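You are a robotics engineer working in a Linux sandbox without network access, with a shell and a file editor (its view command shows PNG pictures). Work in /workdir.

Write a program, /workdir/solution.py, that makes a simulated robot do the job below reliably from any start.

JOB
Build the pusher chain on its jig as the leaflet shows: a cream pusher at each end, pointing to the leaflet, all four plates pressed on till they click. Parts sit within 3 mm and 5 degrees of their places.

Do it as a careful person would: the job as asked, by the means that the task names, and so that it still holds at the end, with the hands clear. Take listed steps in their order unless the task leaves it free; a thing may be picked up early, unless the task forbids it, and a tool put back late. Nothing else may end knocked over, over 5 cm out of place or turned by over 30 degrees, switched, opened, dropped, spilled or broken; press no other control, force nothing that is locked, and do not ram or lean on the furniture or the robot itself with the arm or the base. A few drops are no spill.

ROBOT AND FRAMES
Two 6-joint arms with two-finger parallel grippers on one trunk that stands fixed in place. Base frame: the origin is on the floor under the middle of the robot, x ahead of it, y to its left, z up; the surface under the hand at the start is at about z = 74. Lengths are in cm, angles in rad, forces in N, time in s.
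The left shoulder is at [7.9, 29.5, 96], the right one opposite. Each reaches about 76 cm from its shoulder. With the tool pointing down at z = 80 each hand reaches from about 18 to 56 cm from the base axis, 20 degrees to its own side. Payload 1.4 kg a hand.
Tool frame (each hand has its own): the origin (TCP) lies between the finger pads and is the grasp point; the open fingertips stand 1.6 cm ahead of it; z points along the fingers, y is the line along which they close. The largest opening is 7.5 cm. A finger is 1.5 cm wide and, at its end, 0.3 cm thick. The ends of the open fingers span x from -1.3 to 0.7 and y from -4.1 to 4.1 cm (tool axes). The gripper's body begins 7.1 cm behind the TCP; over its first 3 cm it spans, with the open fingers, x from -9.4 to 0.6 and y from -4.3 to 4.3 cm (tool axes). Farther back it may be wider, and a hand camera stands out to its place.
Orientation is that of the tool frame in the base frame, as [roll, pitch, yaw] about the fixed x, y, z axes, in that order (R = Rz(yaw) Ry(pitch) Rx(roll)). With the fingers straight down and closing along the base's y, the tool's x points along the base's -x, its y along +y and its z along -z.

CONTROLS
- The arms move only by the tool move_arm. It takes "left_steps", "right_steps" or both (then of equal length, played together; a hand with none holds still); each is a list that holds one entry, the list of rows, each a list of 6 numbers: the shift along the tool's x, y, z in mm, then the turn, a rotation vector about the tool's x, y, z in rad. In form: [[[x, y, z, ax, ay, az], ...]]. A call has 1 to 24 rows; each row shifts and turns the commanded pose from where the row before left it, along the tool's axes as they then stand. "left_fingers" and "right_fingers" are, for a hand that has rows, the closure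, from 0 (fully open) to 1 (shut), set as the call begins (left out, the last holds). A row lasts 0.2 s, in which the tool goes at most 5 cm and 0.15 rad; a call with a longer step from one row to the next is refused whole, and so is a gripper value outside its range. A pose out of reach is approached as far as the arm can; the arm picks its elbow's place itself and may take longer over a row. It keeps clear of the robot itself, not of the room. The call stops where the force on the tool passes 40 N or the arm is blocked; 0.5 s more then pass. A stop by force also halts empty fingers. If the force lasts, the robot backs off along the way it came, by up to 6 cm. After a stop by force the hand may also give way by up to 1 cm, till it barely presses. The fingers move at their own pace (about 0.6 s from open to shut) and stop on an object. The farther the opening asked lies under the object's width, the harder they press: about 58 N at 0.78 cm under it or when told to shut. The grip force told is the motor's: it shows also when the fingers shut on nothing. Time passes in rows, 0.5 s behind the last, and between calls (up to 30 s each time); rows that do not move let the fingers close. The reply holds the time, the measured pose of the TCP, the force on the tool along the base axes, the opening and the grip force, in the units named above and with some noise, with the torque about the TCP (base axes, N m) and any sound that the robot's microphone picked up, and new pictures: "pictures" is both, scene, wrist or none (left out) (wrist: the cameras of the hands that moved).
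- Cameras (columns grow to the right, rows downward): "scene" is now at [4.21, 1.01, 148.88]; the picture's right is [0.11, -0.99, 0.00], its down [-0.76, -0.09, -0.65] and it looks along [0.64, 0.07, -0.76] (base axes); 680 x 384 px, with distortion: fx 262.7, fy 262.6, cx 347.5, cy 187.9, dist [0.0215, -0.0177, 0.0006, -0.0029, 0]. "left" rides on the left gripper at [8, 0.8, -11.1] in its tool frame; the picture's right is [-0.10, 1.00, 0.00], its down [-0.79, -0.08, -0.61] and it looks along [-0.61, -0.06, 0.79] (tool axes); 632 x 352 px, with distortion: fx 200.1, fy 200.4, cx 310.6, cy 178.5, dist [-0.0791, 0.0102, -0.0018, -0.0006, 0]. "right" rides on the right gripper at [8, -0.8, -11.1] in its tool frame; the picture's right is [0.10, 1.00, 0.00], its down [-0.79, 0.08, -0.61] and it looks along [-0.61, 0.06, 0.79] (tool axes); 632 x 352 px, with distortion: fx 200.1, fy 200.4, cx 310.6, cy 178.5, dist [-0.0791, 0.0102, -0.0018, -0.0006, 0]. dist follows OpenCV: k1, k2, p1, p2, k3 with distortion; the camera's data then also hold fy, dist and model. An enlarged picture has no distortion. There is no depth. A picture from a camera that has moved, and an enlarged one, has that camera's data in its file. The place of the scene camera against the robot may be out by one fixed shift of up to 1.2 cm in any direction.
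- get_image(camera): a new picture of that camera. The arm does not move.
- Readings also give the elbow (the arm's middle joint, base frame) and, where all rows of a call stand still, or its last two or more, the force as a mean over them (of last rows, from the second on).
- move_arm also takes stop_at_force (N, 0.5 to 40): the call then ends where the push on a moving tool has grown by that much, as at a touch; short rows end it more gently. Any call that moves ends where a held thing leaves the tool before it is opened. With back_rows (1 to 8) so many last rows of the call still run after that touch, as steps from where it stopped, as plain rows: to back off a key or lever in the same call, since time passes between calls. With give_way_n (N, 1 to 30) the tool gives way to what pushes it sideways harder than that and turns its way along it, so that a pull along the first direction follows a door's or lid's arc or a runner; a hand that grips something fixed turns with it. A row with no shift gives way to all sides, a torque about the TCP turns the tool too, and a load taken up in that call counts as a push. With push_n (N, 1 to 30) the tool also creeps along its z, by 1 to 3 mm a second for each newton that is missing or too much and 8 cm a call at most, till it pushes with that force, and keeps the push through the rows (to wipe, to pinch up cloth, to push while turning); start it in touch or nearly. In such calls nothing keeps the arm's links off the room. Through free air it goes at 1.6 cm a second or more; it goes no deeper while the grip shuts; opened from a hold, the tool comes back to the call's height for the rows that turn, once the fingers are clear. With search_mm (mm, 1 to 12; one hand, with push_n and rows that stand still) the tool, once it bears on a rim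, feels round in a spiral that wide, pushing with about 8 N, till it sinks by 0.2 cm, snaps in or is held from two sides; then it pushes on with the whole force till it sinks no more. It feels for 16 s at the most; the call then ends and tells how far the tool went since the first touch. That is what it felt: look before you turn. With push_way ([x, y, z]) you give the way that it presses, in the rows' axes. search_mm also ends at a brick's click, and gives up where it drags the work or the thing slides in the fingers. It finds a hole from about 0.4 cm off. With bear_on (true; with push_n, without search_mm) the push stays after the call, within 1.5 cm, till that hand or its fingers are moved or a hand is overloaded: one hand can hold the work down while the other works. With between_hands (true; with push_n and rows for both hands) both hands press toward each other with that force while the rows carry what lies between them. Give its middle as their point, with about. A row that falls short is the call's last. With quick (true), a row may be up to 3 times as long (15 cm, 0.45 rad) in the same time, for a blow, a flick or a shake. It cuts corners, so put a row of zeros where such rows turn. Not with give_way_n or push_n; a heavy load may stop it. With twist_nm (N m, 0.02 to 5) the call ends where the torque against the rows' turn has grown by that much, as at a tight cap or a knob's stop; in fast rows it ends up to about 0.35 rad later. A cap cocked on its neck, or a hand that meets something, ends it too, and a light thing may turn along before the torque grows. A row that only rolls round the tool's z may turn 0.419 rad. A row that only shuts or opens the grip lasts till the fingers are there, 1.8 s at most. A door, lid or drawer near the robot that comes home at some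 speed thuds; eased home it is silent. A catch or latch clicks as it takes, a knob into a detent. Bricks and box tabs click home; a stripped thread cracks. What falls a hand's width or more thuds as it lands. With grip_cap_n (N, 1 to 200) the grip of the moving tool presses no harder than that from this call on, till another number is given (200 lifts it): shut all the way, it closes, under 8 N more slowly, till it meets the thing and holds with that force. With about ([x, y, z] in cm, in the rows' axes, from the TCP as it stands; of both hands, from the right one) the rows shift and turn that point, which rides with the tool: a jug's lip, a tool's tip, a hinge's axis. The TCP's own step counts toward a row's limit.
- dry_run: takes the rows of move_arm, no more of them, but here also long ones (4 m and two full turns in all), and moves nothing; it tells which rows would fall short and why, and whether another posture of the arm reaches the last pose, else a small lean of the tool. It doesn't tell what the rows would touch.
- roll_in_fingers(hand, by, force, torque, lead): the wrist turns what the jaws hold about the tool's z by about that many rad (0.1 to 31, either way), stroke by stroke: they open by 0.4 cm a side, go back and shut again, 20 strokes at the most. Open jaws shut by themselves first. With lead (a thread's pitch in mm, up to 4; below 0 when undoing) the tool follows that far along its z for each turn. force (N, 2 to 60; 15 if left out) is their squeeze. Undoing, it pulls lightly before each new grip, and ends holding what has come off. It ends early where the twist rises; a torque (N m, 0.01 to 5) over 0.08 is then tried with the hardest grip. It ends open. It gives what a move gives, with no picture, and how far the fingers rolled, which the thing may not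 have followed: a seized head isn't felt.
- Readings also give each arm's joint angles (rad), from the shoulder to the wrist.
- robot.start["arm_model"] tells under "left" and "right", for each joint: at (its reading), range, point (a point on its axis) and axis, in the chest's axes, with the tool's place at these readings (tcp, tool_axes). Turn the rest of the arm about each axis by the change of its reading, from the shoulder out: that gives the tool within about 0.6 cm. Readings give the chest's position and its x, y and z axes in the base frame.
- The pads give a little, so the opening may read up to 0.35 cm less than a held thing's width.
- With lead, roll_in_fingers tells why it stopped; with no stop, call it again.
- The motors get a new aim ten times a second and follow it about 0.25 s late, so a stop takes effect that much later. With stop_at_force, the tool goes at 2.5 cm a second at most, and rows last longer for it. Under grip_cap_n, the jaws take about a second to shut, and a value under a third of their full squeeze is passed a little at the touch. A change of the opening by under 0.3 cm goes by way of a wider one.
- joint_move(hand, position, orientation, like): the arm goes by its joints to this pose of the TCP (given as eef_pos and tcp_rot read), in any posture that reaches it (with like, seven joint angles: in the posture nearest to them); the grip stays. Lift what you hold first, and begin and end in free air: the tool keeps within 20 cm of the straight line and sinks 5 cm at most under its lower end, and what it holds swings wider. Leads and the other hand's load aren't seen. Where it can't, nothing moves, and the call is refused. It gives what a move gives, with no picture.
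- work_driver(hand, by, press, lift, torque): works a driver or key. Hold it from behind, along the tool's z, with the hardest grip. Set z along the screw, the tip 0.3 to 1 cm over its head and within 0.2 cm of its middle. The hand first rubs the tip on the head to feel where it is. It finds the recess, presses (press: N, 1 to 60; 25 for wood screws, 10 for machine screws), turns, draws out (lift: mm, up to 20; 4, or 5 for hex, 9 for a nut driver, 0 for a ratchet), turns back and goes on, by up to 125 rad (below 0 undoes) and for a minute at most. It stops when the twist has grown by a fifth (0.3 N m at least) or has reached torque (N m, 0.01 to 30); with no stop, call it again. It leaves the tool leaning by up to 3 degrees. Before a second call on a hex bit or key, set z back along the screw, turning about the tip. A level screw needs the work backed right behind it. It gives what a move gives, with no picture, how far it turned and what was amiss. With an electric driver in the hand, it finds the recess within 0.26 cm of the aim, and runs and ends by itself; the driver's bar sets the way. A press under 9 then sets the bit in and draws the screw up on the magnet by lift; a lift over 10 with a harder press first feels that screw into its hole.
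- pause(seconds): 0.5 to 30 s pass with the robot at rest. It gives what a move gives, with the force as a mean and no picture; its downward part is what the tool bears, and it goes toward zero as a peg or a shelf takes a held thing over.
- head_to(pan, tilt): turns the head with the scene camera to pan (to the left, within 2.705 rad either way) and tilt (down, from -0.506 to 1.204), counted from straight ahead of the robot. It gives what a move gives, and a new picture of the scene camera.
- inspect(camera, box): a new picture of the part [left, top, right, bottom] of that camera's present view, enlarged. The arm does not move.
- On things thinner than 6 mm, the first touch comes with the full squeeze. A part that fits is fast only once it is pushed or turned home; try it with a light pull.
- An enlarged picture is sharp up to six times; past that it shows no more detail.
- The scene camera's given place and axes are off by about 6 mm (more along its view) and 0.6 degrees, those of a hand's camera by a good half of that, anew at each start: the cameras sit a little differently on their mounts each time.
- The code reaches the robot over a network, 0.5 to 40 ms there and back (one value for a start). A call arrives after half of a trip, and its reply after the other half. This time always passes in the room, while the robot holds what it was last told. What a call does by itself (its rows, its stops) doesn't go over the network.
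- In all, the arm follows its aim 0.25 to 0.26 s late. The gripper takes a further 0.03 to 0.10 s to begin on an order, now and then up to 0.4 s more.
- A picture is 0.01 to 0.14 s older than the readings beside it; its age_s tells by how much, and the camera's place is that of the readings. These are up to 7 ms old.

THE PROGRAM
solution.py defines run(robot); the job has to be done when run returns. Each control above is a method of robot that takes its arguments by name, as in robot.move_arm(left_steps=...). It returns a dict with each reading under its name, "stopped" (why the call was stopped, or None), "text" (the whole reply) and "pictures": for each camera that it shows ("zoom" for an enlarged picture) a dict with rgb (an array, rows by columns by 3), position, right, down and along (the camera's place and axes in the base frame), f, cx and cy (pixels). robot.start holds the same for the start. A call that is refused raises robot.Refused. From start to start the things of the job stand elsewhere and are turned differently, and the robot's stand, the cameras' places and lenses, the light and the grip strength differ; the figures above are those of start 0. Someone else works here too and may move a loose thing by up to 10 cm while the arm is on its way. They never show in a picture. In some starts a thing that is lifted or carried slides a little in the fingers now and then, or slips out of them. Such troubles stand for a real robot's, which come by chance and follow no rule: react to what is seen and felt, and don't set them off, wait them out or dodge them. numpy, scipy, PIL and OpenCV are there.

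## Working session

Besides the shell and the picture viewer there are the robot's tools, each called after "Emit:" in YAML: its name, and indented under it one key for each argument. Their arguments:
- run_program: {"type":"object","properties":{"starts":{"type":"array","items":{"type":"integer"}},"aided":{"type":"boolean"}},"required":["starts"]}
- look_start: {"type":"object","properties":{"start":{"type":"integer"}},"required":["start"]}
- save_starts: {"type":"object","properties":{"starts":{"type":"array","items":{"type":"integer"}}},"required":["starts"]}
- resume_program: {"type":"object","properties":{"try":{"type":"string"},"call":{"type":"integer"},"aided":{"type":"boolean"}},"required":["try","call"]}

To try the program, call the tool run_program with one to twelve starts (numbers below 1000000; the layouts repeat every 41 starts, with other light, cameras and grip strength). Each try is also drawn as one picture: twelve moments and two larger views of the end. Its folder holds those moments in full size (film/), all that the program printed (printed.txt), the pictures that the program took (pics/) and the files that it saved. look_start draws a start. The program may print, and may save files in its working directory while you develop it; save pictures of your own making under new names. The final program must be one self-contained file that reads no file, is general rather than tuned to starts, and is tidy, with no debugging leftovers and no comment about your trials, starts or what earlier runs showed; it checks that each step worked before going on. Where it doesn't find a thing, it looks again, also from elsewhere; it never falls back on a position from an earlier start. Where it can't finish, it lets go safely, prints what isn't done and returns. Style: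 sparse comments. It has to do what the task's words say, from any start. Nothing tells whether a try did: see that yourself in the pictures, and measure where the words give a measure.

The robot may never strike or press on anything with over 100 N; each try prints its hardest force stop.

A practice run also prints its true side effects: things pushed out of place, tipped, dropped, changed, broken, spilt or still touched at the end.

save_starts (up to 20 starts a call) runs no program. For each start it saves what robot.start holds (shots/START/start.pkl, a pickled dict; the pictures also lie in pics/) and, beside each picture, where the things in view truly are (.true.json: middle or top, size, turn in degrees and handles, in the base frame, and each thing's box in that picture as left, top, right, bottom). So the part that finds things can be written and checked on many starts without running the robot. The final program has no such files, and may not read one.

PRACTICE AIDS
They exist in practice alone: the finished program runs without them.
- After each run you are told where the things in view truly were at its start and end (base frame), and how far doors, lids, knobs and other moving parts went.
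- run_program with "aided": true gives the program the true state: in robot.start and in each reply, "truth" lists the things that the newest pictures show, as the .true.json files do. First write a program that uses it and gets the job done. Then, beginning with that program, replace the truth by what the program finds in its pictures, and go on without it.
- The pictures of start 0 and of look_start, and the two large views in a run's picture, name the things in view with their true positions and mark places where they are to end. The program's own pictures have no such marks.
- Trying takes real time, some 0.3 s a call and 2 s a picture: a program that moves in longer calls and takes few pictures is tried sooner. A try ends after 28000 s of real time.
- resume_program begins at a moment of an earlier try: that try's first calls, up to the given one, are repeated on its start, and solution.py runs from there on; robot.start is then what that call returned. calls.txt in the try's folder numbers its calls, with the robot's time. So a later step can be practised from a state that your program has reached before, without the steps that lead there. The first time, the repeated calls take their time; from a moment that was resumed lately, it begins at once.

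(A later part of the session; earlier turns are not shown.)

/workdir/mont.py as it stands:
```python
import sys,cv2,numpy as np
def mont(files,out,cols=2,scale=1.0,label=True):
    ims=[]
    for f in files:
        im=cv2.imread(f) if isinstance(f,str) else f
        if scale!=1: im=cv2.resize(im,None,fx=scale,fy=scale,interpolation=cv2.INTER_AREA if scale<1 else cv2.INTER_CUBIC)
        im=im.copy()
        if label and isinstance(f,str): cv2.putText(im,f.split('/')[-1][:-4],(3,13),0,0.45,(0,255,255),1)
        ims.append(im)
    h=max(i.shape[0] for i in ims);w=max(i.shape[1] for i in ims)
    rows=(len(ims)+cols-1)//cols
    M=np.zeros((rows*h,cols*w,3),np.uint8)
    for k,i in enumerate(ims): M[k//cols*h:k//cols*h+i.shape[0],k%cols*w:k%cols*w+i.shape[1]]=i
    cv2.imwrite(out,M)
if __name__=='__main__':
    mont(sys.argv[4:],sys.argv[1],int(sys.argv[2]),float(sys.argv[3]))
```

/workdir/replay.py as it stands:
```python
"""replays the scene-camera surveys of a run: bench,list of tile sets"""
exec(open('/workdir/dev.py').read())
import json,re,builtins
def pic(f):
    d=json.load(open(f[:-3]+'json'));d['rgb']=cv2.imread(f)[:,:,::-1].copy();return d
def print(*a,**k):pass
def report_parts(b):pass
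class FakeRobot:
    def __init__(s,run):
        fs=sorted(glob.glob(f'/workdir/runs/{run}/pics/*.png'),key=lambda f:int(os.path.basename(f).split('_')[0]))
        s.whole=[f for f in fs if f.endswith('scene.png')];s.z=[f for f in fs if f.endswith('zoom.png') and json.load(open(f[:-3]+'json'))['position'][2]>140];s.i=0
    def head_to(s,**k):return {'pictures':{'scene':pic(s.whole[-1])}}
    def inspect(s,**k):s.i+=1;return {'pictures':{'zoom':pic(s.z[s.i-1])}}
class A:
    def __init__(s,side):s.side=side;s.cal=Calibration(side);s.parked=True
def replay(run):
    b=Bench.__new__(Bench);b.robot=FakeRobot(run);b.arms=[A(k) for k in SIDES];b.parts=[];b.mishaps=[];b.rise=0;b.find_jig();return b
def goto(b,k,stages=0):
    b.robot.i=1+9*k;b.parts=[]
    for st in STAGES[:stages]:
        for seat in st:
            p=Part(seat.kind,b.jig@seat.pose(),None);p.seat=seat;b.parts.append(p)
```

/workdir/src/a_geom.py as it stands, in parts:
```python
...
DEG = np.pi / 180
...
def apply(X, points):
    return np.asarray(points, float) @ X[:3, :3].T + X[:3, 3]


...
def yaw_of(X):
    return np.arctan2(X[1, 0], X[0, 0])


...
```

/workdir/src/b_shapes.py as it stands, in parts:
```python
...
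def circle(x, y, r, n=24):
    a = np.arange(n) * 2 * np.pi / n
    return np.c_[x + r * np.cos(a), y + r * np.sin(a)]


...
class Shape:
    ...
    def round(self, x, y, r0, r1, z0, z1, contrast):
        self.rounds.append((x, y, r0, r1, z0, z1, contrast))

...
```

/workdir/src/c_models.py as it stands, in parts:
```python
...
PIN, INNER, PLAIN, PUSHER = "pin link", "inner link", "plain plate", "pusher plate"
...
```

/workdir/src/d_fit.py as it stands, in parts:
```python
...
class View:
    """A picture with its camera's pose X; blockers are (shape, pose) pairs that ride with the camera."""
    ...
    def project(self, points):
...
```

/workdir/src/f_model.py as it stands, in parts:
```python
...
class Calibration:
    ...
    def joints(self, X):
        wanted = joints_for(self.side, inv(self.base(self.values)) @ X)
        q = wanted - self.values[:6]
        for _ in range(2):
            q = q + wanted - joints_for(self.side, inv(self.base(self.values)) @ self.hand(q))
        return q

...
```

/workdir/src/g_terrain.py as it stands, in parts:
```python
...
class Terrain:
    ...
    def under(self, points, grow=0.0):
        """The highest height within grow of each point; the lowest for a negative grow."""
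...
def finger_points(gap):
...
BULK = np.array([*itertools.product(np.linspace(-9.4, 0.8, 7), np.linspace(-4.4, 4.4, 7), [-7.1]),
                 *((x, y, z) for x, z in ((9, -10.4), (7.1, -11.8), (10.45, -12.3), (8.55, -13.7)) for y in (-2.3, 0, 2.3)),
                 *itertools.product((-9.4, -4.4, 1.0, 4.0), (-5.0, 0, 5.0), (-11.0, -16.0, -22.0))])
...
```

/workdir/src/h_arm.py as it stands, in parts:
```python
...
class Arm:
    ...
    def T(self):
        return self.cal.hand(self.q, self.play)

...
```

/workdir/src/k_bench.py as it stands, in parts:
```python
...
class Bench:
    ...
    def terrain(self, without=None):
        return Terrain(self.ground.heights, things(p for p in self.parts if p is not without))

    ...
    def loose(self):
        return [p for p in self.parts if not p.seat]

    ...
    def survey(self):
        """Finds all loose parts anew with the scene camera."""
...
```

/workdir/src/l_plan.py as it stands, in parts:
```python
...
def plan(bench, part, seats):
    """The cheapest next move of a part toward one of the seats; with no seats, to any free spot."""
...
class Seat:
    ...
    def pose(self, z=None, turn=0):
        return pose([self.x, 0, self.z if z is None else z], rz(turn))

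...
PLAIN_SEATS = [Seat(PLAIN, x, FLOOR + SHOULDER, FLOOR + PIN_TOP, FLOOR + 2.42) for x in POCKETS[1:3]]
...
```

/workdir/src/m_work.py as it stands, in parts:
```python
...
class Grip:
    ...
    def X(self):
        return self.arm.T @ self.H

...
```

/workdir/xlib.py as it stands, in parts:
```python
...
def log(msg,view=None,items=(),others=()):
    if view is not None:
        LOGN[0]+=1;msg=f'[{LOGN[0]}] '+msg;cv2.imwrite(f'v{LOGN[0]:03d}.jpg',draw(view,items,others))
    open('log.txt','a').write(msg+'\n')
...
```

View /tmp/m.png

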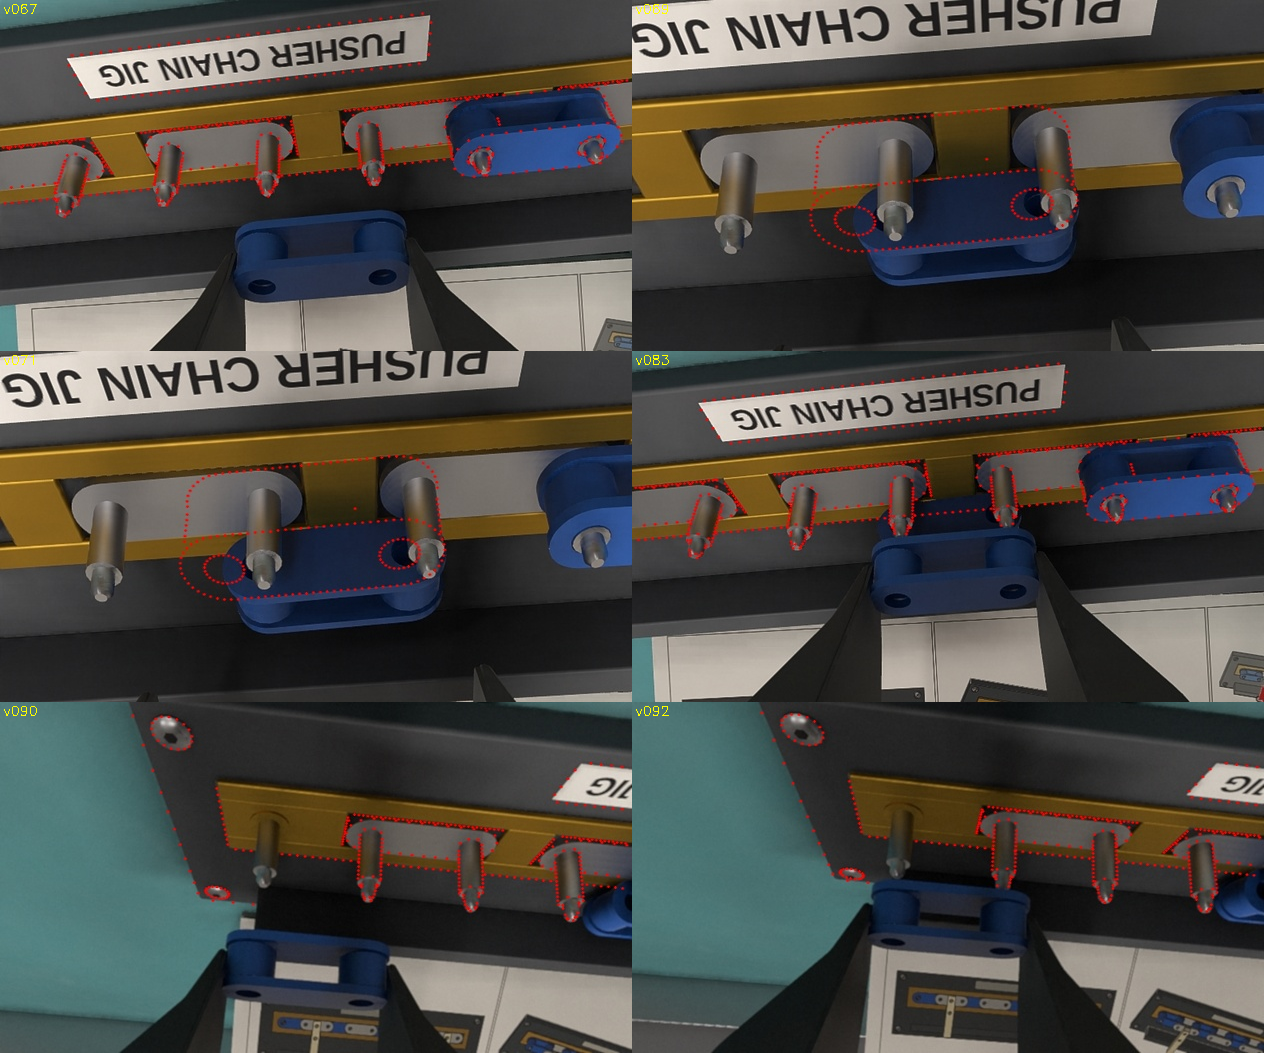

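```bash
cd /workdir; L=runs/018_start19/log.txt; grep -B12 -A16 'Setback' $L | grep -v -E 'servo|trim' | cut -c1-170; echo; echo ---47; L=runs/018_start47/log.txt; grep -B14 -A26 'STOP' $L | grep -v -E 'trim' | cut -c1-190
```

```text
[41] in hand 0.82 share 0.73 gap 4.22 d [ 0.03 -0.   -0.06  0.1   0.08  0.04]
[42] locate pin link [0.81] ends 0.73 face 1.00 share 1.00 tilt 0.1 z 74.73 d [ 0.48 -0.04  1.72  0.05 -0.04 -0.29]
== pin link [35.98 14.22] right w4.38/4.38 pitch 23 to 10.8 cost 0.8
[43] locate pin link [0.78] ends 0.67 face 1.00 share 1.00 tilt 0.0 z 74.70 d [-0.68  0.71 -0.25 -0.05  0.01  0.01]
shut gap 0.65 for 4.38 touches False miss [-1.04 -0.56 -2.09  0.22 -0.15  0.13] F [-0.45 -0.36  0.47]
   AGAIN check
Setback: the pin link is not rightly between the fingers
   pusher plate [0.95 0.92] next 0.48
   inner link [0.86 0.83 0.82 0.76] next 0
   pin link [0.88 0.83 0.79 0.83] next 0.38
   plain plate [0.98 0.91] next 0.35

  part pusher plate [42.8  27.33 74.06] tilt 0 score 0.95
  part pusher plate [31.7   0.99 75.58] tilt 1 score 0.92
  part inner link [ 48.65 -20.24  74.07] tilt 1 score 0.86
  part inner link [ 36.21 -39.09  74.08] tilt 1 score 0.83
  part inner link [ 32.85 -18.24  74.04] tilt 2 score 0.82
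  part inner link [ 36.76 -28.97  74.01] tilt 2 score 0.76
  part pin link [38.35 13.81 74.58] tilt 1 score 0.83
  part plain plate [37.31 -6.99 74.64] tilt 2 score 0.98
  part plain plate [38.19 24.28 74.01] tilt 2 score 0.91
[44] locate pin link [0.78] ends 0.67 face 1.00 share 1.00 tilt 0.2 z 74.72 d [ 0.09 -1.23  1.38  0.09  0.77 -0.02]

---47
  part inner link [36.43 -1.81 73.98] tilt 1 score 0.86
  part inner link [ 45.77 -40.07  74.02] tilt 2 score 0.80
  part inner link [ 67.18 -44.94  74.02] tilt 2 score 0.79
  part plain plate [ 50.39 -19.53  74.59] tilt 14 score 0.98
  part plain plate [46.79  6.93 74.66] tilt 7 score 0.94
[49] locate inner link [0.84] ends 0.76 face 1.00 share 1.00 tilt 0.7 z 73.95 d [-3.47  1.65 -0.29 -0.1   1.   -0.02]
== inner link [36.08 -1.64] left w1.8/1.8 pitch 14 to -7.200000000000001 cost 0.6
   servo 1 [-1.09 -0.67  3.37 -0.59  0.16 -0.06]
   servo 1 [-0.03 -0.68  0.8  -0.19 -0.06 -0.15]
[50] locate inner link [0.73] ends 0.69 face 0.75 share 1.00 tilt 0.9 z 74.05 d [ 0.57  0.63  1.03  0.33 -0.71 -0.03]
   servo 3 [-0.02 -0.43  0.67 -0.38 -0.21 -0.01]
   servo 4 [-0.83  0.7  -0.7   0.07  0.69  0.17]
shut gap 1.66 for 1.8 touches False miss [ 0.89 -0.86  0.73 -0.09 -0.72 -0.07] F [ 0.78 -1.38  0.72]
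[51] in hand 0.63 share 0.73 gap 1.66 d [-1.68  0.18  1.81  3.62 -0.61 -0.3 ]
STOP stopped in row 21 (left hand): the force on the tool passed its limit at 40 N (the readings are from after the stop); the commanded pose is now the measured one [0.32 1.35 0.49 1.22 1.3
NOT SEATED
Setback: the left arm fell short: stopped in row 21 (left hand): the force on the tool passed its limit at 40 N (the readings are from after the stop); the commanded pose is now the measured
   servo 5 [-0.38 -1.23  0.55 -0.12 -0.07  0.14]
   pusher plate [0.91 0.88] next 0.48
   inner link [0.88 0.8  0.78 0.77] next 0.17
   plain plate [0.98 0.94] next 0.52

  part pusher plate [ 60.48 -23.65  74.01] tilt 0 score 0.91
  part pusher plate [ 49.57 -10.89  74.42] tilt 11 score 0.88
  part inner link [50.21 -3.22 74.  ] tilt 2 score 0.88
  part inner link [ 45.77 -40.07  74.02] tilt 2 score 0.80
  part inner link [36.61 -1.77 73.97] tilt 1 score 0.78
  part inner link [ 67.17 -44.94  74.03] tilt 2 score 0.77
  part plain plate [ 50.39 -19.52  74.59] tilt 14 score 0.98
  part plain plate [46.79  6.93 74.67] tilt 7 score 0.94
[52] locate inner link [0.85] ends 0.76 face 1.00 share 1.00 tilt 0.6 z 73.94 d [-3.9   1.44 -0.33 -0.14  0.9  -0.1 ]
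== inner link [36.22 -1.63] left w1.8/1.8 pitch 15 to -7.200000000000001 cost 1.7
   servo 1 [-0.17  0.78 -1.47 -0.42  0.3   0.35]
   servo 1 [-0.7  -0.37 -0.32 -0.02  0.48  0.21]
[53] locate inner link [0.76] ends 0.73 face 0.80 share 1.00 tilt 1.3 z 73.91 d [ 0.17 -0.33 -0.26 -0.28  1.14  0.11]
   servo 2 [-0.16  0.21  1.96 -0.23  0.02  0.12]
   servo 4 [ 0.42 -0.38 -1.32 -0.36  0.47  0.46]
shut gap 1.66 for 1.8 touches False miss [-0.93 -0.85  0.64  0.15 -0.01 -0.34] F [-2.1   2.58  3.65]
[54] in hand 0.65 share 0.67 gap 1.66 d [ 0.6  -0.11  1.56 -0.23  0.67 -0.21]
   servo 2 [ 0.73 -0.73  1.04 -0.29  0.06 -0.05]
[55] in hand 0.73 share 0.67 gap 1.66 d [ 0.03 -0.01 -0.08  0.11  0.2   0.01]
```

```bash
cd /workdir; L=runs/018_start6/log.txt; n=$(grep -n 'blocked' $L | head -1 | cut -d: -f1); grep -n '== ' $L | cut -c1-130; sed -n "$((n-10)),\$p" $L | grep -v -E 'servo|trim|  part |force [0-9]' | head -120 | cut -c1-170
```

```text
58:== pusher plate [56.51  6.19] right w1.2/1.2 pitch 44 to [ 57.71 -21.55  74.  ] cost 3.3
70:== inner link [67.5  -6.33] right w1.8/1.8 pitch 45 to [ 62.16 -24.78  74.  ] cost 5.8
82:== pin link [40.84 23.18] left w4.38/4.38 pitch 23 to -10.8 cost 0.8
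102:== pin link [53.33 24.35] left w4.38/4.38 pitch 22 to -3.6 cost 1.2
122:== pin link [36.77 40.85] left w4.38/4.38 pitch 38 to 3.6 cost 2.2
142:== pin link [54.93 36.01] left w4.38/4.38 pitch 8 to [35.1   8.76 74.  ] cost 3.5
154:== pin link [35.51  8.28] right w4.38/4.38 pitch 22 to 10.8 cost 1.1
186:== inner link [35.79 -0.66] left w1.8/1.8 pitch 14 to -7.200000000000001 cost 0.7
209:== inner link [ 44.96 -39.11] right w5.4/5.4 pitch 23 to 14.4 cost 2.2
243:== inner link [ 62.66 -24.74] right w1.8/1.8 pitch 30 to [34.89 11.56 74.  ] cost 5.1
255:== inner link [34.86 11.59] left w1.8/1.8 pitch 31 to 0.0 cost 1.4
284:== inner link [ 66.29 -44.13] right w1.8/1.8 pitch 37 to [ 50.85 -23.03  74.  ] cost 7.1
298:== inner link [ 51.09 -23.04] right w5.4/5.4 pitch 30 to 7.2 cost 3.2
336:== plain plate [46.56  7.95] left w1.8/1.8 pitch 0 to [49.07 20.12 74.  ] cost 3.2
348:== plain plate [49.18 20.21] left w1.8/1.8 pitch 22 to -3.6 cost 1.3
374:== plain plate [57.36 23.58] left w1.8/1.8 pitch 23 to -3.6 cost 1.2
390:== plain plate [57.34 23.33] left w1.8/1.8 pitch 23 to -3.6 cost 3.1
406:== plain plate [57.36 23.47] left w1.8/1.8 pitch 23 to -3.6 cost 4.3
423:== plain plate [ 49.79 -18.65] right w1.8/1.8 pitch 14 to [34.93  3.54 74.  ] cost 4.1
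435:== plain plate [34.88  3.69] left w1.8/1.8 pitch 23 to -3.6 cost 1.3
461:== plain plate [57.43 23.41] left w1.8/1.8 pitch 0 to [50.42 18.41 74.  ] cost 9.2
474:== plain plate [50.78 18.44] left w1.8/1.8 pitch 31 to 3.6 cost 7.2
497:== pusher plate [ 48.97 -10.09] right w1.2/1.2 pitch 15 to [ 42.93 -20.51  74.  ] cost 3.2
509:== pusher plate [ 42.85 -20.53] right w1.2/1.2 pitch 30 to 10.8 cost 1.5
539:== pusher plate [ 57.8  -21.51] right w1.2/1.2 pitch 14 to [ 35.2  -18.94  74.  ] cost 3.9
551:== pusher plate [ 35.39 -18.65] left w1.2/1.2 pitch 30 to -10.8 cost 1.5
[99] in hand 0.89 share 0.68 gap 1.63 d [-0.09 -0.01  0.22  0.04 -0.13 -0.04]
[100] locate plain plate [0.98] ends 0.96 face 1.00 share 1.00 tilt 0.3 z 74.06 d [1.04 0.94 0.56 0.03 0.27 0.57]
== plain plate [49.18 20.21] left w1.8/1.8 pitch 22 to -3.6 cost 1.3
[101] locate plain plate [0.97] ends 0.95 face 0.97 share 1.00 tilt 1.0 z 74.07 d [-0.88 -0.7   0.18 -0.36  0.7  -0.07]
blocked [ 4.19 -0.85  0.96]
Setback: the fingers do not get round the plain plate
   pusher plate [0.93 0.89] next 0.56
   plain plate [0.98 0.88] next 0.46

[102] locate plain plate [0.15] ends 0.03 face 0.50 share 1.00 tilt 2.6 z 74.08 d [ 1.39  1.18 -0.15 -0.43  1.23 -4.56]
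[103] locate plain plate [0.16] ends 0.04 face 0.63 share 1.00 tilt 1.8 z 74.12 d [ 1.48  1.17  0.24  0.08  0.59 -4.31]
Setback: one plain plate is not where it was seen
   pusher plate [0.93 0.89] next 0.55
   plain plate [0.98 0.95] next 0.55

[104] locate plain plate [0.97] ends 0.94 face 0.92 share 1.00 tilt 0.7 z 74.07 d [ 2.22  3.91 -0.22  1.32 -1.44  0.48]
== plain plate [57.36 23.58] left w1.8/1.8 pitch 23 to -3.6 cost 1.2
[105] locate plain plate [0.92] ends 0.90 face 0.83 share 1.00 tilt 1.0 z 74.02 d [-0.4  -1.75 -0.51 -0.09 -0.55 -0.22]
blocked [ 4.29 -1.63  6.51]
Setback: the fingers do not get round the plain plate
   pusher plate [0.93 0.89] next 0.55
   plain plate [0.98 0.86] next 0.58

[106] locate plain plate [0.99] ends 0.99 face 1.00 share 1.00 tilt 0.9 z 74.04 d [ 1.82  1.21  0.08  1.19 -2.16  0.4 ]
== plain plate [57.34 23.33] left w1.8/1.8 pitch 23 to -3.6 cost 3.1
[107] locate plain plate [0.98] ends 0.97 face 1.00 share 1.00 tilt 1.0 z 74.12 d [-0.28  0.43  0.8   0.05 -0.76 -0.03]
blocked [ 3.41 -0.25  6.19]
Setback: the fingers do not get round the plain plate
   pusher plate [0.94 0.89] next 0.56
   plain plate [0.98 0.77] next 0.58

[108] locate plain plate [0.96] ends 0.94 face 0.87 share 1.00 tilt 0.5 z 74.06 d [ 2.24  2.78 -0.27  1.18 -1.35  0.4 ]
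== plain plate [57.36 23.47] left w1.8/1.8 pitch 23 to -3.6 cost 4.3
[109] locate plain plate [0.97] ends 0.92 face 1.00 share 1.00 tilt 1.3 z 74.06 d [-0.28 -0.91 -0.05  0.1  -1.03 -0.15]
shut gap 0.0 for 1.8 touches True miss [16.31 -5.59  5.44 -1.46 -4.14 -0.22] F [-0.87 -0.12 15.9 ]
   AGAIN check
Setback: the plain plate is not rightly between the fingers
   pusher plate [0.94 0.89] next 0.55
   plain plate [0.98 0.69] next 0.55

[110] locate plain plate [0.98 0.7 ] ends 0.98 face 1.00 share 1.00 tilt 13.7 z 74.73 d [-2.34 -0.66  0.64  1.18  0.19  0.01]
== plain plate [ 49.79 -18.65] right w1.8/1.8 pitch 14 to [34.93  3.54 74.  ] cost 4.1
[111] locate plain plate [0.96] ends 0.98 face 0.80 share 1.00 tilt 13.6 z 74.71 d [-0.4   0.33 -0.14  0.71  0.14  0.08]
shut gap 1.65 for 1.8 touches False miss [-0.12 -0.46 -0.49  0.11 -0.15 -0.05] F [-1.51 -1.09  1.47]
[112] in hand 0.87 share 0.66 gap 1.65 d [ 0.11  0.08 -0.44  0.15  0.37  0.14]
[113] in hand 0.84 share 0.66 gap 1.65 d [ 0.02  0.12 -0.13  0.53  0.34 -0.11]
[114] locate plain plate [0.98] ends 0.97 face 0.97 share 1.00 tilt 0.7 z 74.03 d [-0.53  1.49  0.26  0.32 -0.65  0.64]
== plain plate [34.88  3.69] left w1.8/1.8 pitch 23 to -3.6 cost 1.3
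[115] locate plain plate [0.98] ends 0.96 face 0.92 share 1.00 tilt 0.9 z 74.07 d [-0.11  0.17  0.49 -0.23 -0.29 -0.06]
shut gap 1.63 for 1.8 touches True miss [-1.08  1.4   0.51  0.67 -0.24 -0.08] F [-1.93  1.79  4.68]
[116] in hand 0.99 share 0.62 gap 1.63 d [-1.03  0.08  1.74  0.23 -0.23  0.05]
[117] in hand 0.98 share 0.62 gap 1.63 d [-0.08  0.03  0.14  0.29 -0.08  0.12]
[118] jig 0.64 n 225 d [ 1.36  0.02  1.99  0.11  0.73 -0.01]
[119] in hand 0.95 share 0.62 gap 1.63 d [-0.05  0.03 -0.11  0.09  0.26  0.04]
[120] jig 0.65 n 225 d [ 0.67 -0.08 -0.12  0.07  0.1  -0.03]
  over: at [0.11 0.27 4.86] rot [-0.36  0.02 -0.04] F [ 2.6 -0.5  0.1] gap 1.63
press [ 90. -30.]
[121] jig 0.51 n 463 d [-1.66  0.95  0.05  0.14 -0.05  0.22]
[122] examine 0.92 [ 0.11 -0.71  1.79] rot [ 1.1   0.07 -0.49]
   HEARD snap
[123] locate plain plate [0.99] ends 0.99 face 1.00 share 1.00 tilt 0.3 z 74.09 d [ 2.97  2.2  -0.03  0.9  -1.45  0.24]
== plain plate [57.43 23.41] left w1.8/1.8 pitch 0 to [50.42 18.41 74.  ] cost 9.2
[124] locate plain plate [0.94] ends 0.96 face 0.33 share 1.00 tilt 0.9 z 74.15 d [-0.14 -0.32  0.62 -0.22 -0.66 -0.08]
[125] locate plain plate [0.94] ends 0.96 face 0.35 share 1.00 tilt 0.9 z 74.15 d [-0.14 -0.32  0.61 -0.24 -0.66 -0.08]
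shut gap 1.63 for 1.8 touches False miss [ 0.16  0.39  1.06 -0.03 -0.08 -0.02] F [ 0.94 -0.27  1.61]
[126] in hand 0.91 share 0.57 gap 1.63 d [-0.49  0.06  1.03  0.26  0.48 -0.35]
[127] in hand 0.87 share 0.57 gap 1.63 d [ 0.02  0.02 -0.02  0.18  0.07  0.04]
[128] locate plain plate [0.98] ends 0.96 face 0.85 share 1.00 tilt 1.3 z 74.11 d [ 3.66  0.32  1.08 -0.16 -1.33  0.33]
== plain plate [50.78 18.44] left w1.8/1.8 pitch 31 to 3.6 cost 7.2
[129] locate plain plate [0.97] ends 0.94 face 1.00 share 1.00 tilt 2.1 z 74.00 d [-0.98  0.36 -1.1  -1.17 -0.31  0.09]
shut gap 1.63 for 1.8 touches True miss [-1.14  1.07  1.75  0.59  1.14 -0.26] F [-3.68  1.24 11.19]
[130] in hand 0.99 share 0.70 gap 1.63 d [-1.3  -0.08  3.27 -0.26 -0.44 -0.57]
[131] in hand 0.94 share 0.70 gap 1.63 d [-0.2  -0.1   0.24 -0.19  0.24 -0.01]
[132] jig 0.62 n 260 d [1.74 0.02 2.41 0.04 0.73 0.02]
[133] in hand 0.95 share 0.70 gap 1.63 d [-0.14 -0.06  0.03 -0.22  0.39 -0.07]
[134] jig 0.60 n 251 d [ 0.3   0.21 -0.56 -0.06  0.11  0.02]
   HEARD snap
  over: at [-0.3  -0.27  3.08] rot [-0.6   0.52  0.01] F [ 3.9 -2.  -1.3] gap 1.63
   pusher plate [0.93 0.89] next 0.42

[135] locate pusher plate [0.83] ends 0.73 face 0.70 share 0.91 tilt 10.0 z 74.50 d [-2.72 -1.77  0.08  0.05 -1.24  0.3 ]
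== pusher plate [ 48.97 -10.09] right w1.2/1.2 pitch 15 to [ 42.93 -20.51  74.  ] cost 3.2
[136] locate pusher plate [0.85] ends 0.77 face 0.73 share 0.93 tilt 10.2 z 74.49 d [-0.11  0.29 -0.15 -0.28  0.46 -0.09]
shut gap 1.09 for 1.2 touches False miss [ 0.18 -0.43  0.61  0.08 -0.04  0.05] F [-0.29  0.12 -0.08]
[137] in hand 0.88 share 0.78 gap 1.09 d [ 0.75 -0.02  0.48 -0.22 -0.09 -0.17]
[138] in hand 0.85 share 0.78 gap 1.09 d [-0.11  0.1   0.24  0.33  0.    0.26]
[139] locate pusher plate [0.85] ends 0.83 face 1.00 share 1.00 tilt 0.5 z 74.10 d [-0.86 -0.23  0.96  0.2   0.42  0.14]
== pusher plate [ 42.85 -20.53] right w1.2/1.2 pitch 30 to 10.8 cost 1.5
[140] locate pusher plate [0.81] ends 0.77 face 1.00 share 1.00 tilt 0.4 z 74.05 d [-0.2  -0.74 -0.46 -0.16 -0.07 -0.11]
shut gap 1.07 for 1.2 touches False miss [-0.19  0.34  0.11  0.12  0.15 -0.08] F [-1.07 -0.67 -0.25]
[141] in hand 0.75 share 0.83 gap 1.07 d [-0.29  0.03 -0.   -1.07 -0.42 -0.66]
[142] in hand 0.72 share 0.80 gap 1.07 d [ 0.31  0.03 -0.57 -1.1  -0.26 -0.54]
[143] jig 0.45 n 438 d [-2.71 -0.6   3.12  0.51  0.64 -0.03]
[144] in hand 0.76 share 0.84 gap 1.07 d [-0.02 -0.06 -0.16  1.07 -0.22  0.67]
[145] jig 0.45 n 428 d [-0.18 -0.3  -0.11  0.01  0.14  0.05]
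  over: at [0.12 0.06 8.89] rot [-0.38 -0.28 -0.02] F [-7.5 -4.1  0.4] gap 1.07
press [ 90. -30.]
[146] jig 0.50 n 350 d [ 0.4   0.74  0.47 -0.1   0.02  0.02]
[147] examine 0.75 [0.74 0.53 0.76] rot [-1.17 -0.71 -0.4 ]
   HEARD snap
[148] locate pusher plate [0.69] ends 0.63 face 0.93 share 1.00 tilt 1.2 z 74.17 d [-2.83 -1.32  1.29 -0.82  0.37  0.42]
== pusher plate [ 57.8  -21.51] right w1.2/1.2 pitch 14 to [ 35.2  -18.94  74.  ] cost 3.9
[149] locate pusher plate [0.83] ends 0.72 face 0.60 share 0.92 tilt 0.1 z 74.10 d [-0.43  0.53 -0.76  1.04 -0.33 -0.35]
shut gap 1.24 for 1.2 touches False miss [-0.61  0.06 -0.44  0.21  0.27  0.02] F [ 0.39  0.22 -0.32]
[150] in hand 0.84 share 0.78 gap 1.24 d [-0.08 -0.33 -1.01 -1.19  0.17 -0.25]
[151] in hand 0.85 share 0.78 gap 1.24 d [ 0.08  0.08 -0.07  0.22 -0.2   0.12]
[152] locate pusher plate [0.85] ends 0.82 face 1.00 share 1.00 tilt 0.5 z 74.21 d [1.93 2.97 2.1  0.15 0.47 0.42]
== pusher plate [ 35.39 -18.65] left w1.2/1.2 pitch 30 to -10.8 cost 1.5
[153] locate pusher plate [0.82] ends 0.77 face 0.71 share 1.00 tilt 0.3 z 74.19 d [-1.28 -1.02 -0.23 -0.13 -0.13 -0.06]
shut gap 1.07 for 1.2 touches False miss [-0.28  0.04 -0.01  0.38  0.21  0.13] F [ 1.38 -2.04  2.05]
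[154] in hand 0.80 share 0.83 gap 1.07 d [-0.18  0.02  0.45  0.2  -0.56 -0.07]
[155] in hand 0.76 share 0.83 gap 1.07 d [ 0.16 -0.05 -0.28  1.51 -0.29  0.72]
[156] jig 0.48 n 396 d [-0.55  2.02  2.56 -0.12  0.24 -0.23]
[157] in hand 0.77 share 0.83 gap 1.07 d [-0.01  0.   -0.05 -0.17 -0.14 -0.14]
[158] jig 0.47 n 380 d [-0.56  0.08 -1.06 -0.01  0.05 -0.02]
  over: at [0.24 0.36 5.38] rot [ 0.08 -0.12 -0.04] F [0.  0.1 0.3] gap 1.07
press [ 90.  -22.5]
[159] jig 0.44 n 293 d [ 0.25 -0.23  0.11 -0.07 -0.08  0.1 ]
[160] examine 0.82 [-0.43  1.02  1.95] rot [-1.34  0.22  1.45]
   HEARD snap
```

```bash
cd /workdir/runs/018_start6; python ../../mont.py /tmp/m.png 2 1 v104.jpg v105.jpg v109.jpg v118.jpg v121.jpg v132.jpg; grep -n -A12 '^\[105\]' log.txt | cut -c1-150; grep -n -A8 '^\[109\]' log.txt | cut -c1-150; ls film; grep STOP ../018_start47/log.txt
```

```text
377:[105] locate plain plate [0.92] ends 0.90 face 0.83 share 1.00 tilt 1.0 z 74.02 d [-0.4  -1.75 -0.51 -0.09 -0.55 -0.22]
378-   servo 7 [-2.03  0.56 -3.15  0.17  0.69 -0.05]
379-   servo 4 [-4.29  1.63 -7.51  0.39  1.03  0.11]
380-blocked [ 4.29 -1.63  6.51]
381-Setback: the fingers do not get round the plain plate
382-   pusher plate [0.93 0.89] next 0.55
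383-   plain plate [0.98 0.86] next 0.58
384-
385-  part pusher plate [ 58.08 -21.38  74.04] tilt 0 score 0.93
386-  part pusher plate [49.24 -9.91 74.51] tilt 11 score 0.89
387-  part plain plate [ 50.02 -18.59  74.66] tilt 14 score 0.98
388-  part plain plate [57.16 23.21 74.03] tilt 2 score 0.86
389-[106] locate plain plate [0.99] ends 0.99 face 1.00 share 1.00 tilt 0.9 z 74.04 d [ 1.82  1.21  0.08  1.19 -2.16  0.4 ]
409:[109] locate plain plate [0.97] ends 0.92 face 1.00 share 1.00 tilt 1.3 z 74.06 d [-0.28 -0.91 -0.05  0.1  -1.03 -0.15]
410-   servo 7 [-1.15  0.6  -2.19  0.08  0.51 -0.06]
411-   servo 4 [-3.13  0.63 -6.38  0.1   0.75  0.  ]
412-shut gap 0.0 for 1.8 touches True miss [16.31 -5.59  5.44 -1.46 -4.14 -0.22] F [-0.87 -0.12 15.9 ]
413-   AGAIN check
414-Setback: the plain plate is not rightly between the fingers
415-   pusher plate [0.94 0.89] next 0.55
416-   plain plate [0.98 0.69] next 0.55
417-
00_0s.png
01_51s.png
02_109s.png
03_168s.png
04_256s.png
05_404s.png
06_568s.png
07_867s.png
08_1012s.png
09_1195s.png
10_1473s.png
11_1675s.png
STOP stopped in row 21 (left hand): the force on the tool passed its limit at 40 N (the readings are from after the stop); the commanded pose is now the measured one [0.32 1.35 0.49 1.22 1.3  1.49] []
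```

View /tmp/m.png

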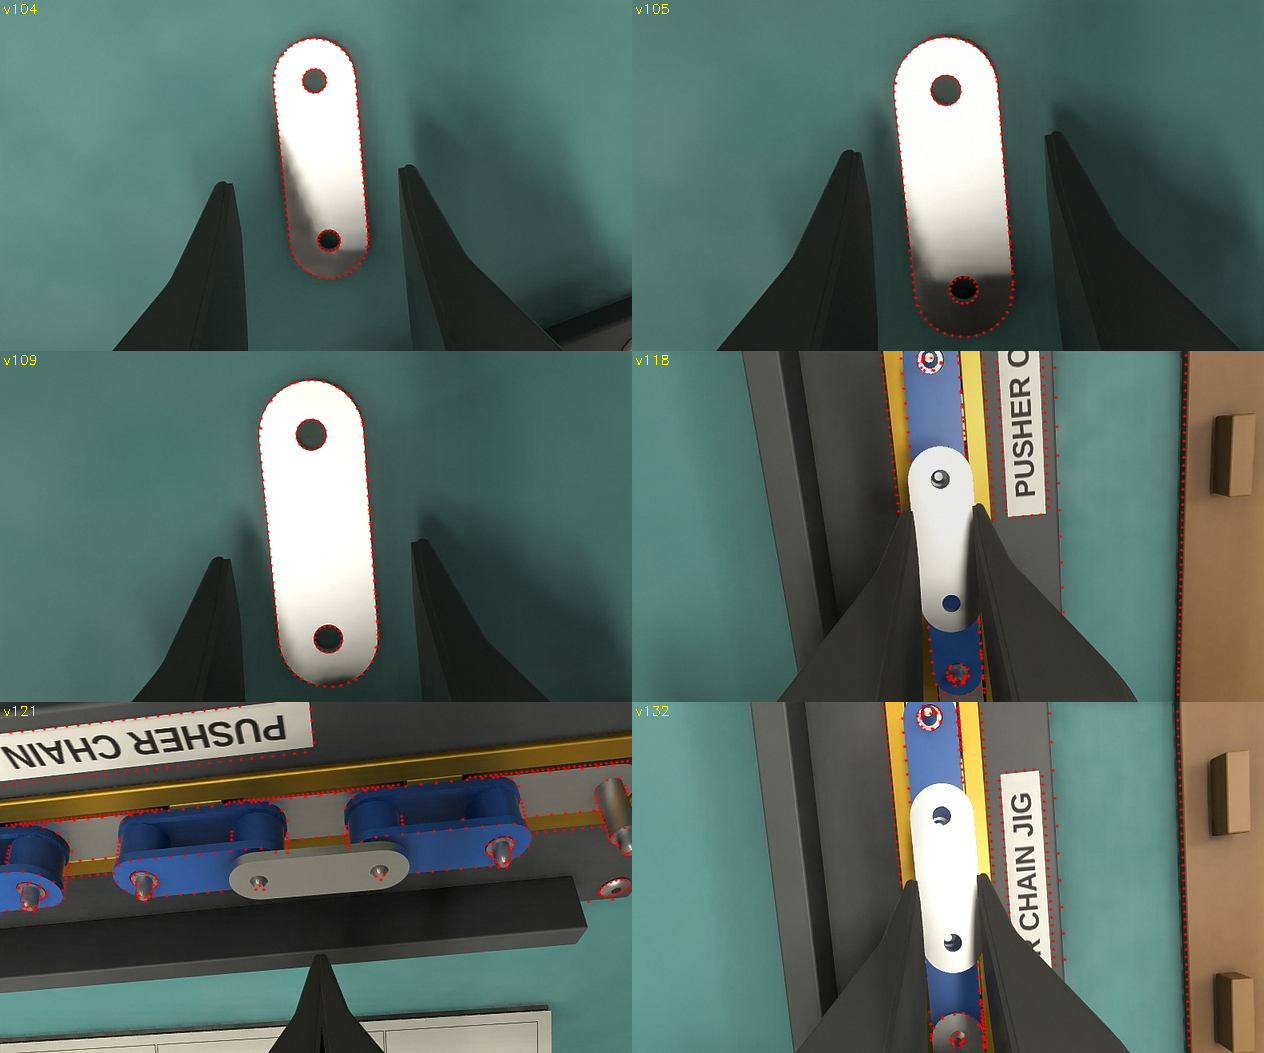

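```bash
cd /workdir/runs/018_start6; head -3 calls.txt | cut -c1-300; wc -l calls.txt; ls pics | wc -l; ls pics | sed -n '300,312p'; grep -n 'learn' log.txt | tail -3; cat ../../src/c_kin.py
```

```text
1 1.6 s move_arm
2 3.4 s move_arm
3 8.9 s move_arm
1311 calls.txt
488
559_zoom.png
560_zoom.json
560_zoom.png
570_zoom.json
570_zoom.png
582_zoom.json
582_zoom.png
586_zoom.json
586_zoom.png
601_zoom.json
601_zoom.png
606_zoom.json
606_zoom.png
37:learn right 0.84 411 [-0.2  -0.09 -0.12 -0.01  0.    0.  ] 3.7081953604949613
38:learn right 0.71 418 [ 0.23 -0.06  0.06  0.   -0.   -0.  ] 4.339643789025296
39:learn right 0.69 386 [ 0.11 -0.01  0.06  0.   -0.   -0.  ] 1.9981333492850197


# ---------------------------------------------------------------- the arms' kinematics

SIDES = {"left": -1.0, "right": 1.0}
LOWEST = np.array([-2.5, -1.5, 0.43, -1.53, 0.1, -2.05])
HIGHEST = np.array([3.0, 2.05, 3.0, 1.53, 3.05, 2.05])
HAND = np.array([4.4, 0, 16.63])
DOWN = np.diag([-1.0, 1.0, -1.0])


def shoulder(side):
    return np.array([6.0, -30 * SIDES[side], 96.0])


def chain(side, q):
    """The tool's pose, and a point and the direction of each joint's axis."""
    s = SIDES[side]
    R, p, points, axes = np.eye(3), shoulder(side), [], []
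    for offset, axis, turn, angle in (((0, 0, 0), (0, 0, s), rz, s * q[0]), ((2, 0, 0), (0, 1, 0), ry, q[1]),
                                      ((0, 0, 26.4), (0, 1, 0), ry, q[2]), ((-6, 0, 24.5), (0, 1, 0), ry, q[3]),
                                      ((0, 0, 7.4), (s, 0, 0), rx, s * (q[4] - np.pi / 2)),
                                      ((0, 0, 0), (0, 0, s), rz, s * q[5])):
        p = p + R @ offset
        points.append(p)
        axes.append(R @ axis)
        R = R @ turn(angle)
    return pose(p + R @ HAND, R), np.array(points), np.array(axes)


def forward(side, q):
    return chain(side, q)[0]


def joints_for(side, X):
    """Joint angles for one pose or a stack of poses; a pose too far away gives a negative elbow."""
    s, R = SIDES[side], X[..., :3, :3]
    wrist = X[..., :3, 3] - R @ HAND - shoulder(side)
    yaw = np.arctan2(wrist[..., 1], wrist[..., 0])
    ahead = np.cos(yaw)[..., None] * R[..., 0, :] + np.sin(yaw)[..., None] * R[..., 1, :]
    aside = np.cos(yaw)[..., None] * R[..., 1, :] - np.sin(yaw)[..., None] * R[..., 0, :]
    pitch = np.arctan2(ahead[..., 2], R[..., 2, 2]) % (2 * np.pi)
    out = np.hypot(wrist[..., 0], wrist[..., 1]) - 2 - 7.4 * np.sin(pitch)
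    high = wrist[..., 2] - 7.4 * np.cos(pitch)
    upper, lower, crank = 26.4, np.hypot(24.5, 6), np.arctan2(6, 24.5)
    cosine = (out ** 2 + high ** 2 - upper ** 2 - lower ** 2) / (2 * upper * lower)
    bend = np.arccos(np.clip(cosine, -1, 1))
    lean = np.arctan2(out, high) - np.arctan2(lower * np.sin(bend), upper + lower * np.cos(bend))
    return np.stack([s * yaw, lean, bend + crank - np.sqrt(2 * np.maximum(cosine - 1, 0)), pitch - lean - bend - crank,
                     np.pi / 2 - s * np.arcsin(np.clip(aside[..., 2], -1, 1)),
                     s * np.arctan2(aside[..., 0], aside[..., 1])], -1)


def leeway(q):
    return np.minimum(q - LOWEST, HIGHEST - q).min(-1)


def tool(yaw, pitch=0.0, roll=0.0):
    """Fingers down; at yaw 0 the camera is on the robot's side, and a negative pitch points them outward."""
    return rz(yaw) @ rx(roll) @ DOWN @ ry(pitch)


def mount(side):
    k = -SIDES[side]
    axes = [[-0.0972 * k, -0.788, -0.608], [0.995, -0.0775 * k, -0.0585 * k], [0, -0.611, 0.792]]
    return pose([8.04, 0.82 * k, -11.1], Rotation.from_matrix(axes).as_matrix())
```

View /workdir/runs/018_start6/film.png

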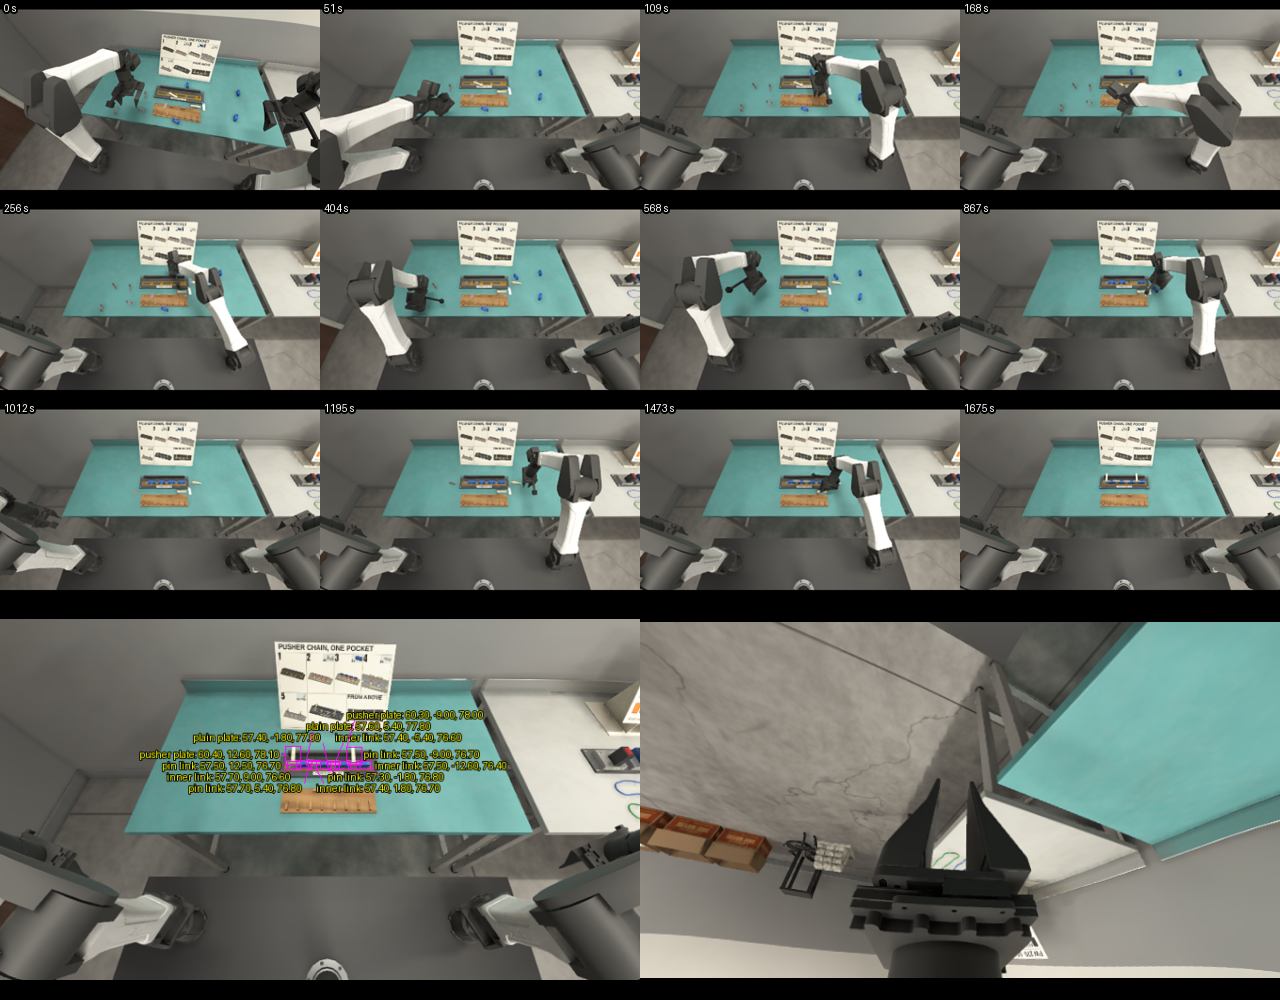

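```bash
cd /workdir; cat > /tmp/e1.py <<'E'
exec(open('/workdir/replay.py').read())
b=replay('018_start6');n=(len(b.robot.z)-1)//9;builtins.print(n,b.jig[:3,3])
for k in range(4,n):
    goto(b,k,2);b.survey()
    ps=[p for p in b.loose() if p.kind==PLAIN and p.X[1,3]>22]
    if ps: break
p=ps[0];builtins.print(k,p.X[:3,3],yaw_of(p.X)/DEG)
m=plan(b,p,PLAIN_SEATS);T=m.start;builtins.print(m.cost,m.arm.side,T.round(2),m.arm.cal.joints(T))
t=b.terrain(p)
for name,P in (('fing',finger_points(2.8)),('bulk',BULK)):
    W=apply(T,P)
    for g in (0,0.5,1.0,2.0):
        d=t.under(W,g)-W[:,2];d[P[:,2]>0]=-9;i=np.argmax(d);builtins.print(name,g,d[i].round(2),P[i].round(1),W[i].round(1))
E
python /tmp/e1.py
```

```text
10 [56.608  1.322 74.   ]
5 [57.134 23.192 74.088] 71.68191324568971
2.381603954562756 left [[ 0.3   0.95  0.1  56.78]
 [ 0.88 -0.31  0.35 22.04]
 [ 0.37 -0.01 -0.93 75.63]
 [ 0.    0.    0.    1.  ]] [ 0.355  1.243  0.87   1.054  1.945 -1.533]
fing 0 -1.0 [-3.4  2.5 -2. ] [57.9 17.5 76.2]
fing 0.5 -0.81 [-3.2  2.4 -1.7] [57.9 17.9 76. ]
fing 1.0 -0.39 [-5.9  1.5 -5. ] [55.9 14.6 78.1]
fing 2.0 0.77 [-4.4  3.  -3.2] [58.  16.1 76.9]
bulk 0 -1.45 [-9.4  4.4 -7.1] [57.4  9.9 78.7]
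bulk 0.5 -1.04 [-9.4  2.9 -7.1] [56.  10.3 78.8]
bulk 1.0 -1.02 [-9.4  4.4 -7.1] [57.4  9.9 78.7]
bulk 2.0 -1.02 [-9.4  4.4 -7.1] [57.4  9.9 78.7]
```

```bash
cd /workdir; ls runs/009_start*/ runs/009_start*/pics | head -60; cat e4.py | head -40
```

```text
runs/009_start0/:
calls.txt
film
film.png
log.pkl
pics
printed.txt
solution.py

runs/009_start0/pics:
000_left.json
000_left.png
000_right.json
000_right.png
000_scene.json
000_scene.png
001_scene.json
001_scene.png
005_zoom.json
005_zoom.png
006_zoom.json
006_zoom.png
008_zoom.json
008_zoom.png
009_zoom.json
009_zoom.png
012_zoom.json
012_zoom.png
013_zoom.json
013_zoom.png
015_zoom.json
015_zoom.png
016_zoom.json
016_zoom.png
018_zoom.json
018_zoom.png
019_zoom.json
019_zoom.png
def run(robot):
    L=Hand(robot,'left');R=Hand(robot,'right')
    P=robot.head_to(pan=0.,tilt=0.8)['pictures']['scene']
    p=np.array([40,3,108.]);v=p-P['position'];v/=np.linalg.norm(v)
    z=np.array([0.3,-1,0]);z=z-v*(z@v);z/=np.linalg.norm(z)
    for k,f in [(0,1.),(0,0.6),(1,0.6),(2,0.6),(3,0.6)]:
        best=None
        for sg in(1,-1):
            y=v*sg;T=np.c_[np.cross(y,z),y,z]@Rz([0,.6,1.57,-1.57][k])
            m=margin(ik('left',p,T))
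            if best is None or m>best[0]:best=(m,T)
        print(best[0])
        if best[0]<0:continue
        goq(L,p,best[1],fingers=f)
        for h,off in((4,0),(16,-8)):
            c=L.p+L.R@[0,0,off];w=c-P['position'];c=np.array([w@P['right'],w@P['down'],w@P['along']]);u=c[:2]/c[2]*P['f']+[P['cx'],P['cy']];hh=max(52,h/c[2]*P['f'])
            Z=robot.inspect(camera='scene',box=[int(x) for x in (u[0]-hh,u[1]-hh*.6,u[0]+hh,u[1]+hh*.6)])['pictures']['zoom']
            LOG.append(dict(pic=Z,p=L.p,R=L.R,gap=L.gap))
    pickle.dump(LOG,open('log.pkl','wb'))
```

```bash
cd /workdir; cat > /tmp/e2.py <<'E'
exec(open('/workdir/dev.py').read())
L=pickle.load(open('/workdir/runs/009_start0/log.pkl','rb'));ims=[]
for e in (L[1],L[3],L[5]):
    v=View(e['pic']);T=pose(e['p'],e['R']);im=cv2.resize(np.clip(v.rgb[:,:,::-1].astype(float)**.7*6,0,255).astype(np.uint8),None,fx=2,fy=2,interpolation=cv2.INTER_CUBIC)
    for P,c in ((finger_points(round(e['gap'],1)),(0,0,255)),(BULK,(0,255,0))):
        for u in v.project(apply(T,P)): cv2.circle(im,tuple(np.rint(u*2).astype(int)),1,c,-1)
    ims.append(im)
cv2.imwrite('/tmp/m.png',np.vstack(ims[:2]))
E
python /tmp/e2.py
```

```text
(no output)
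```

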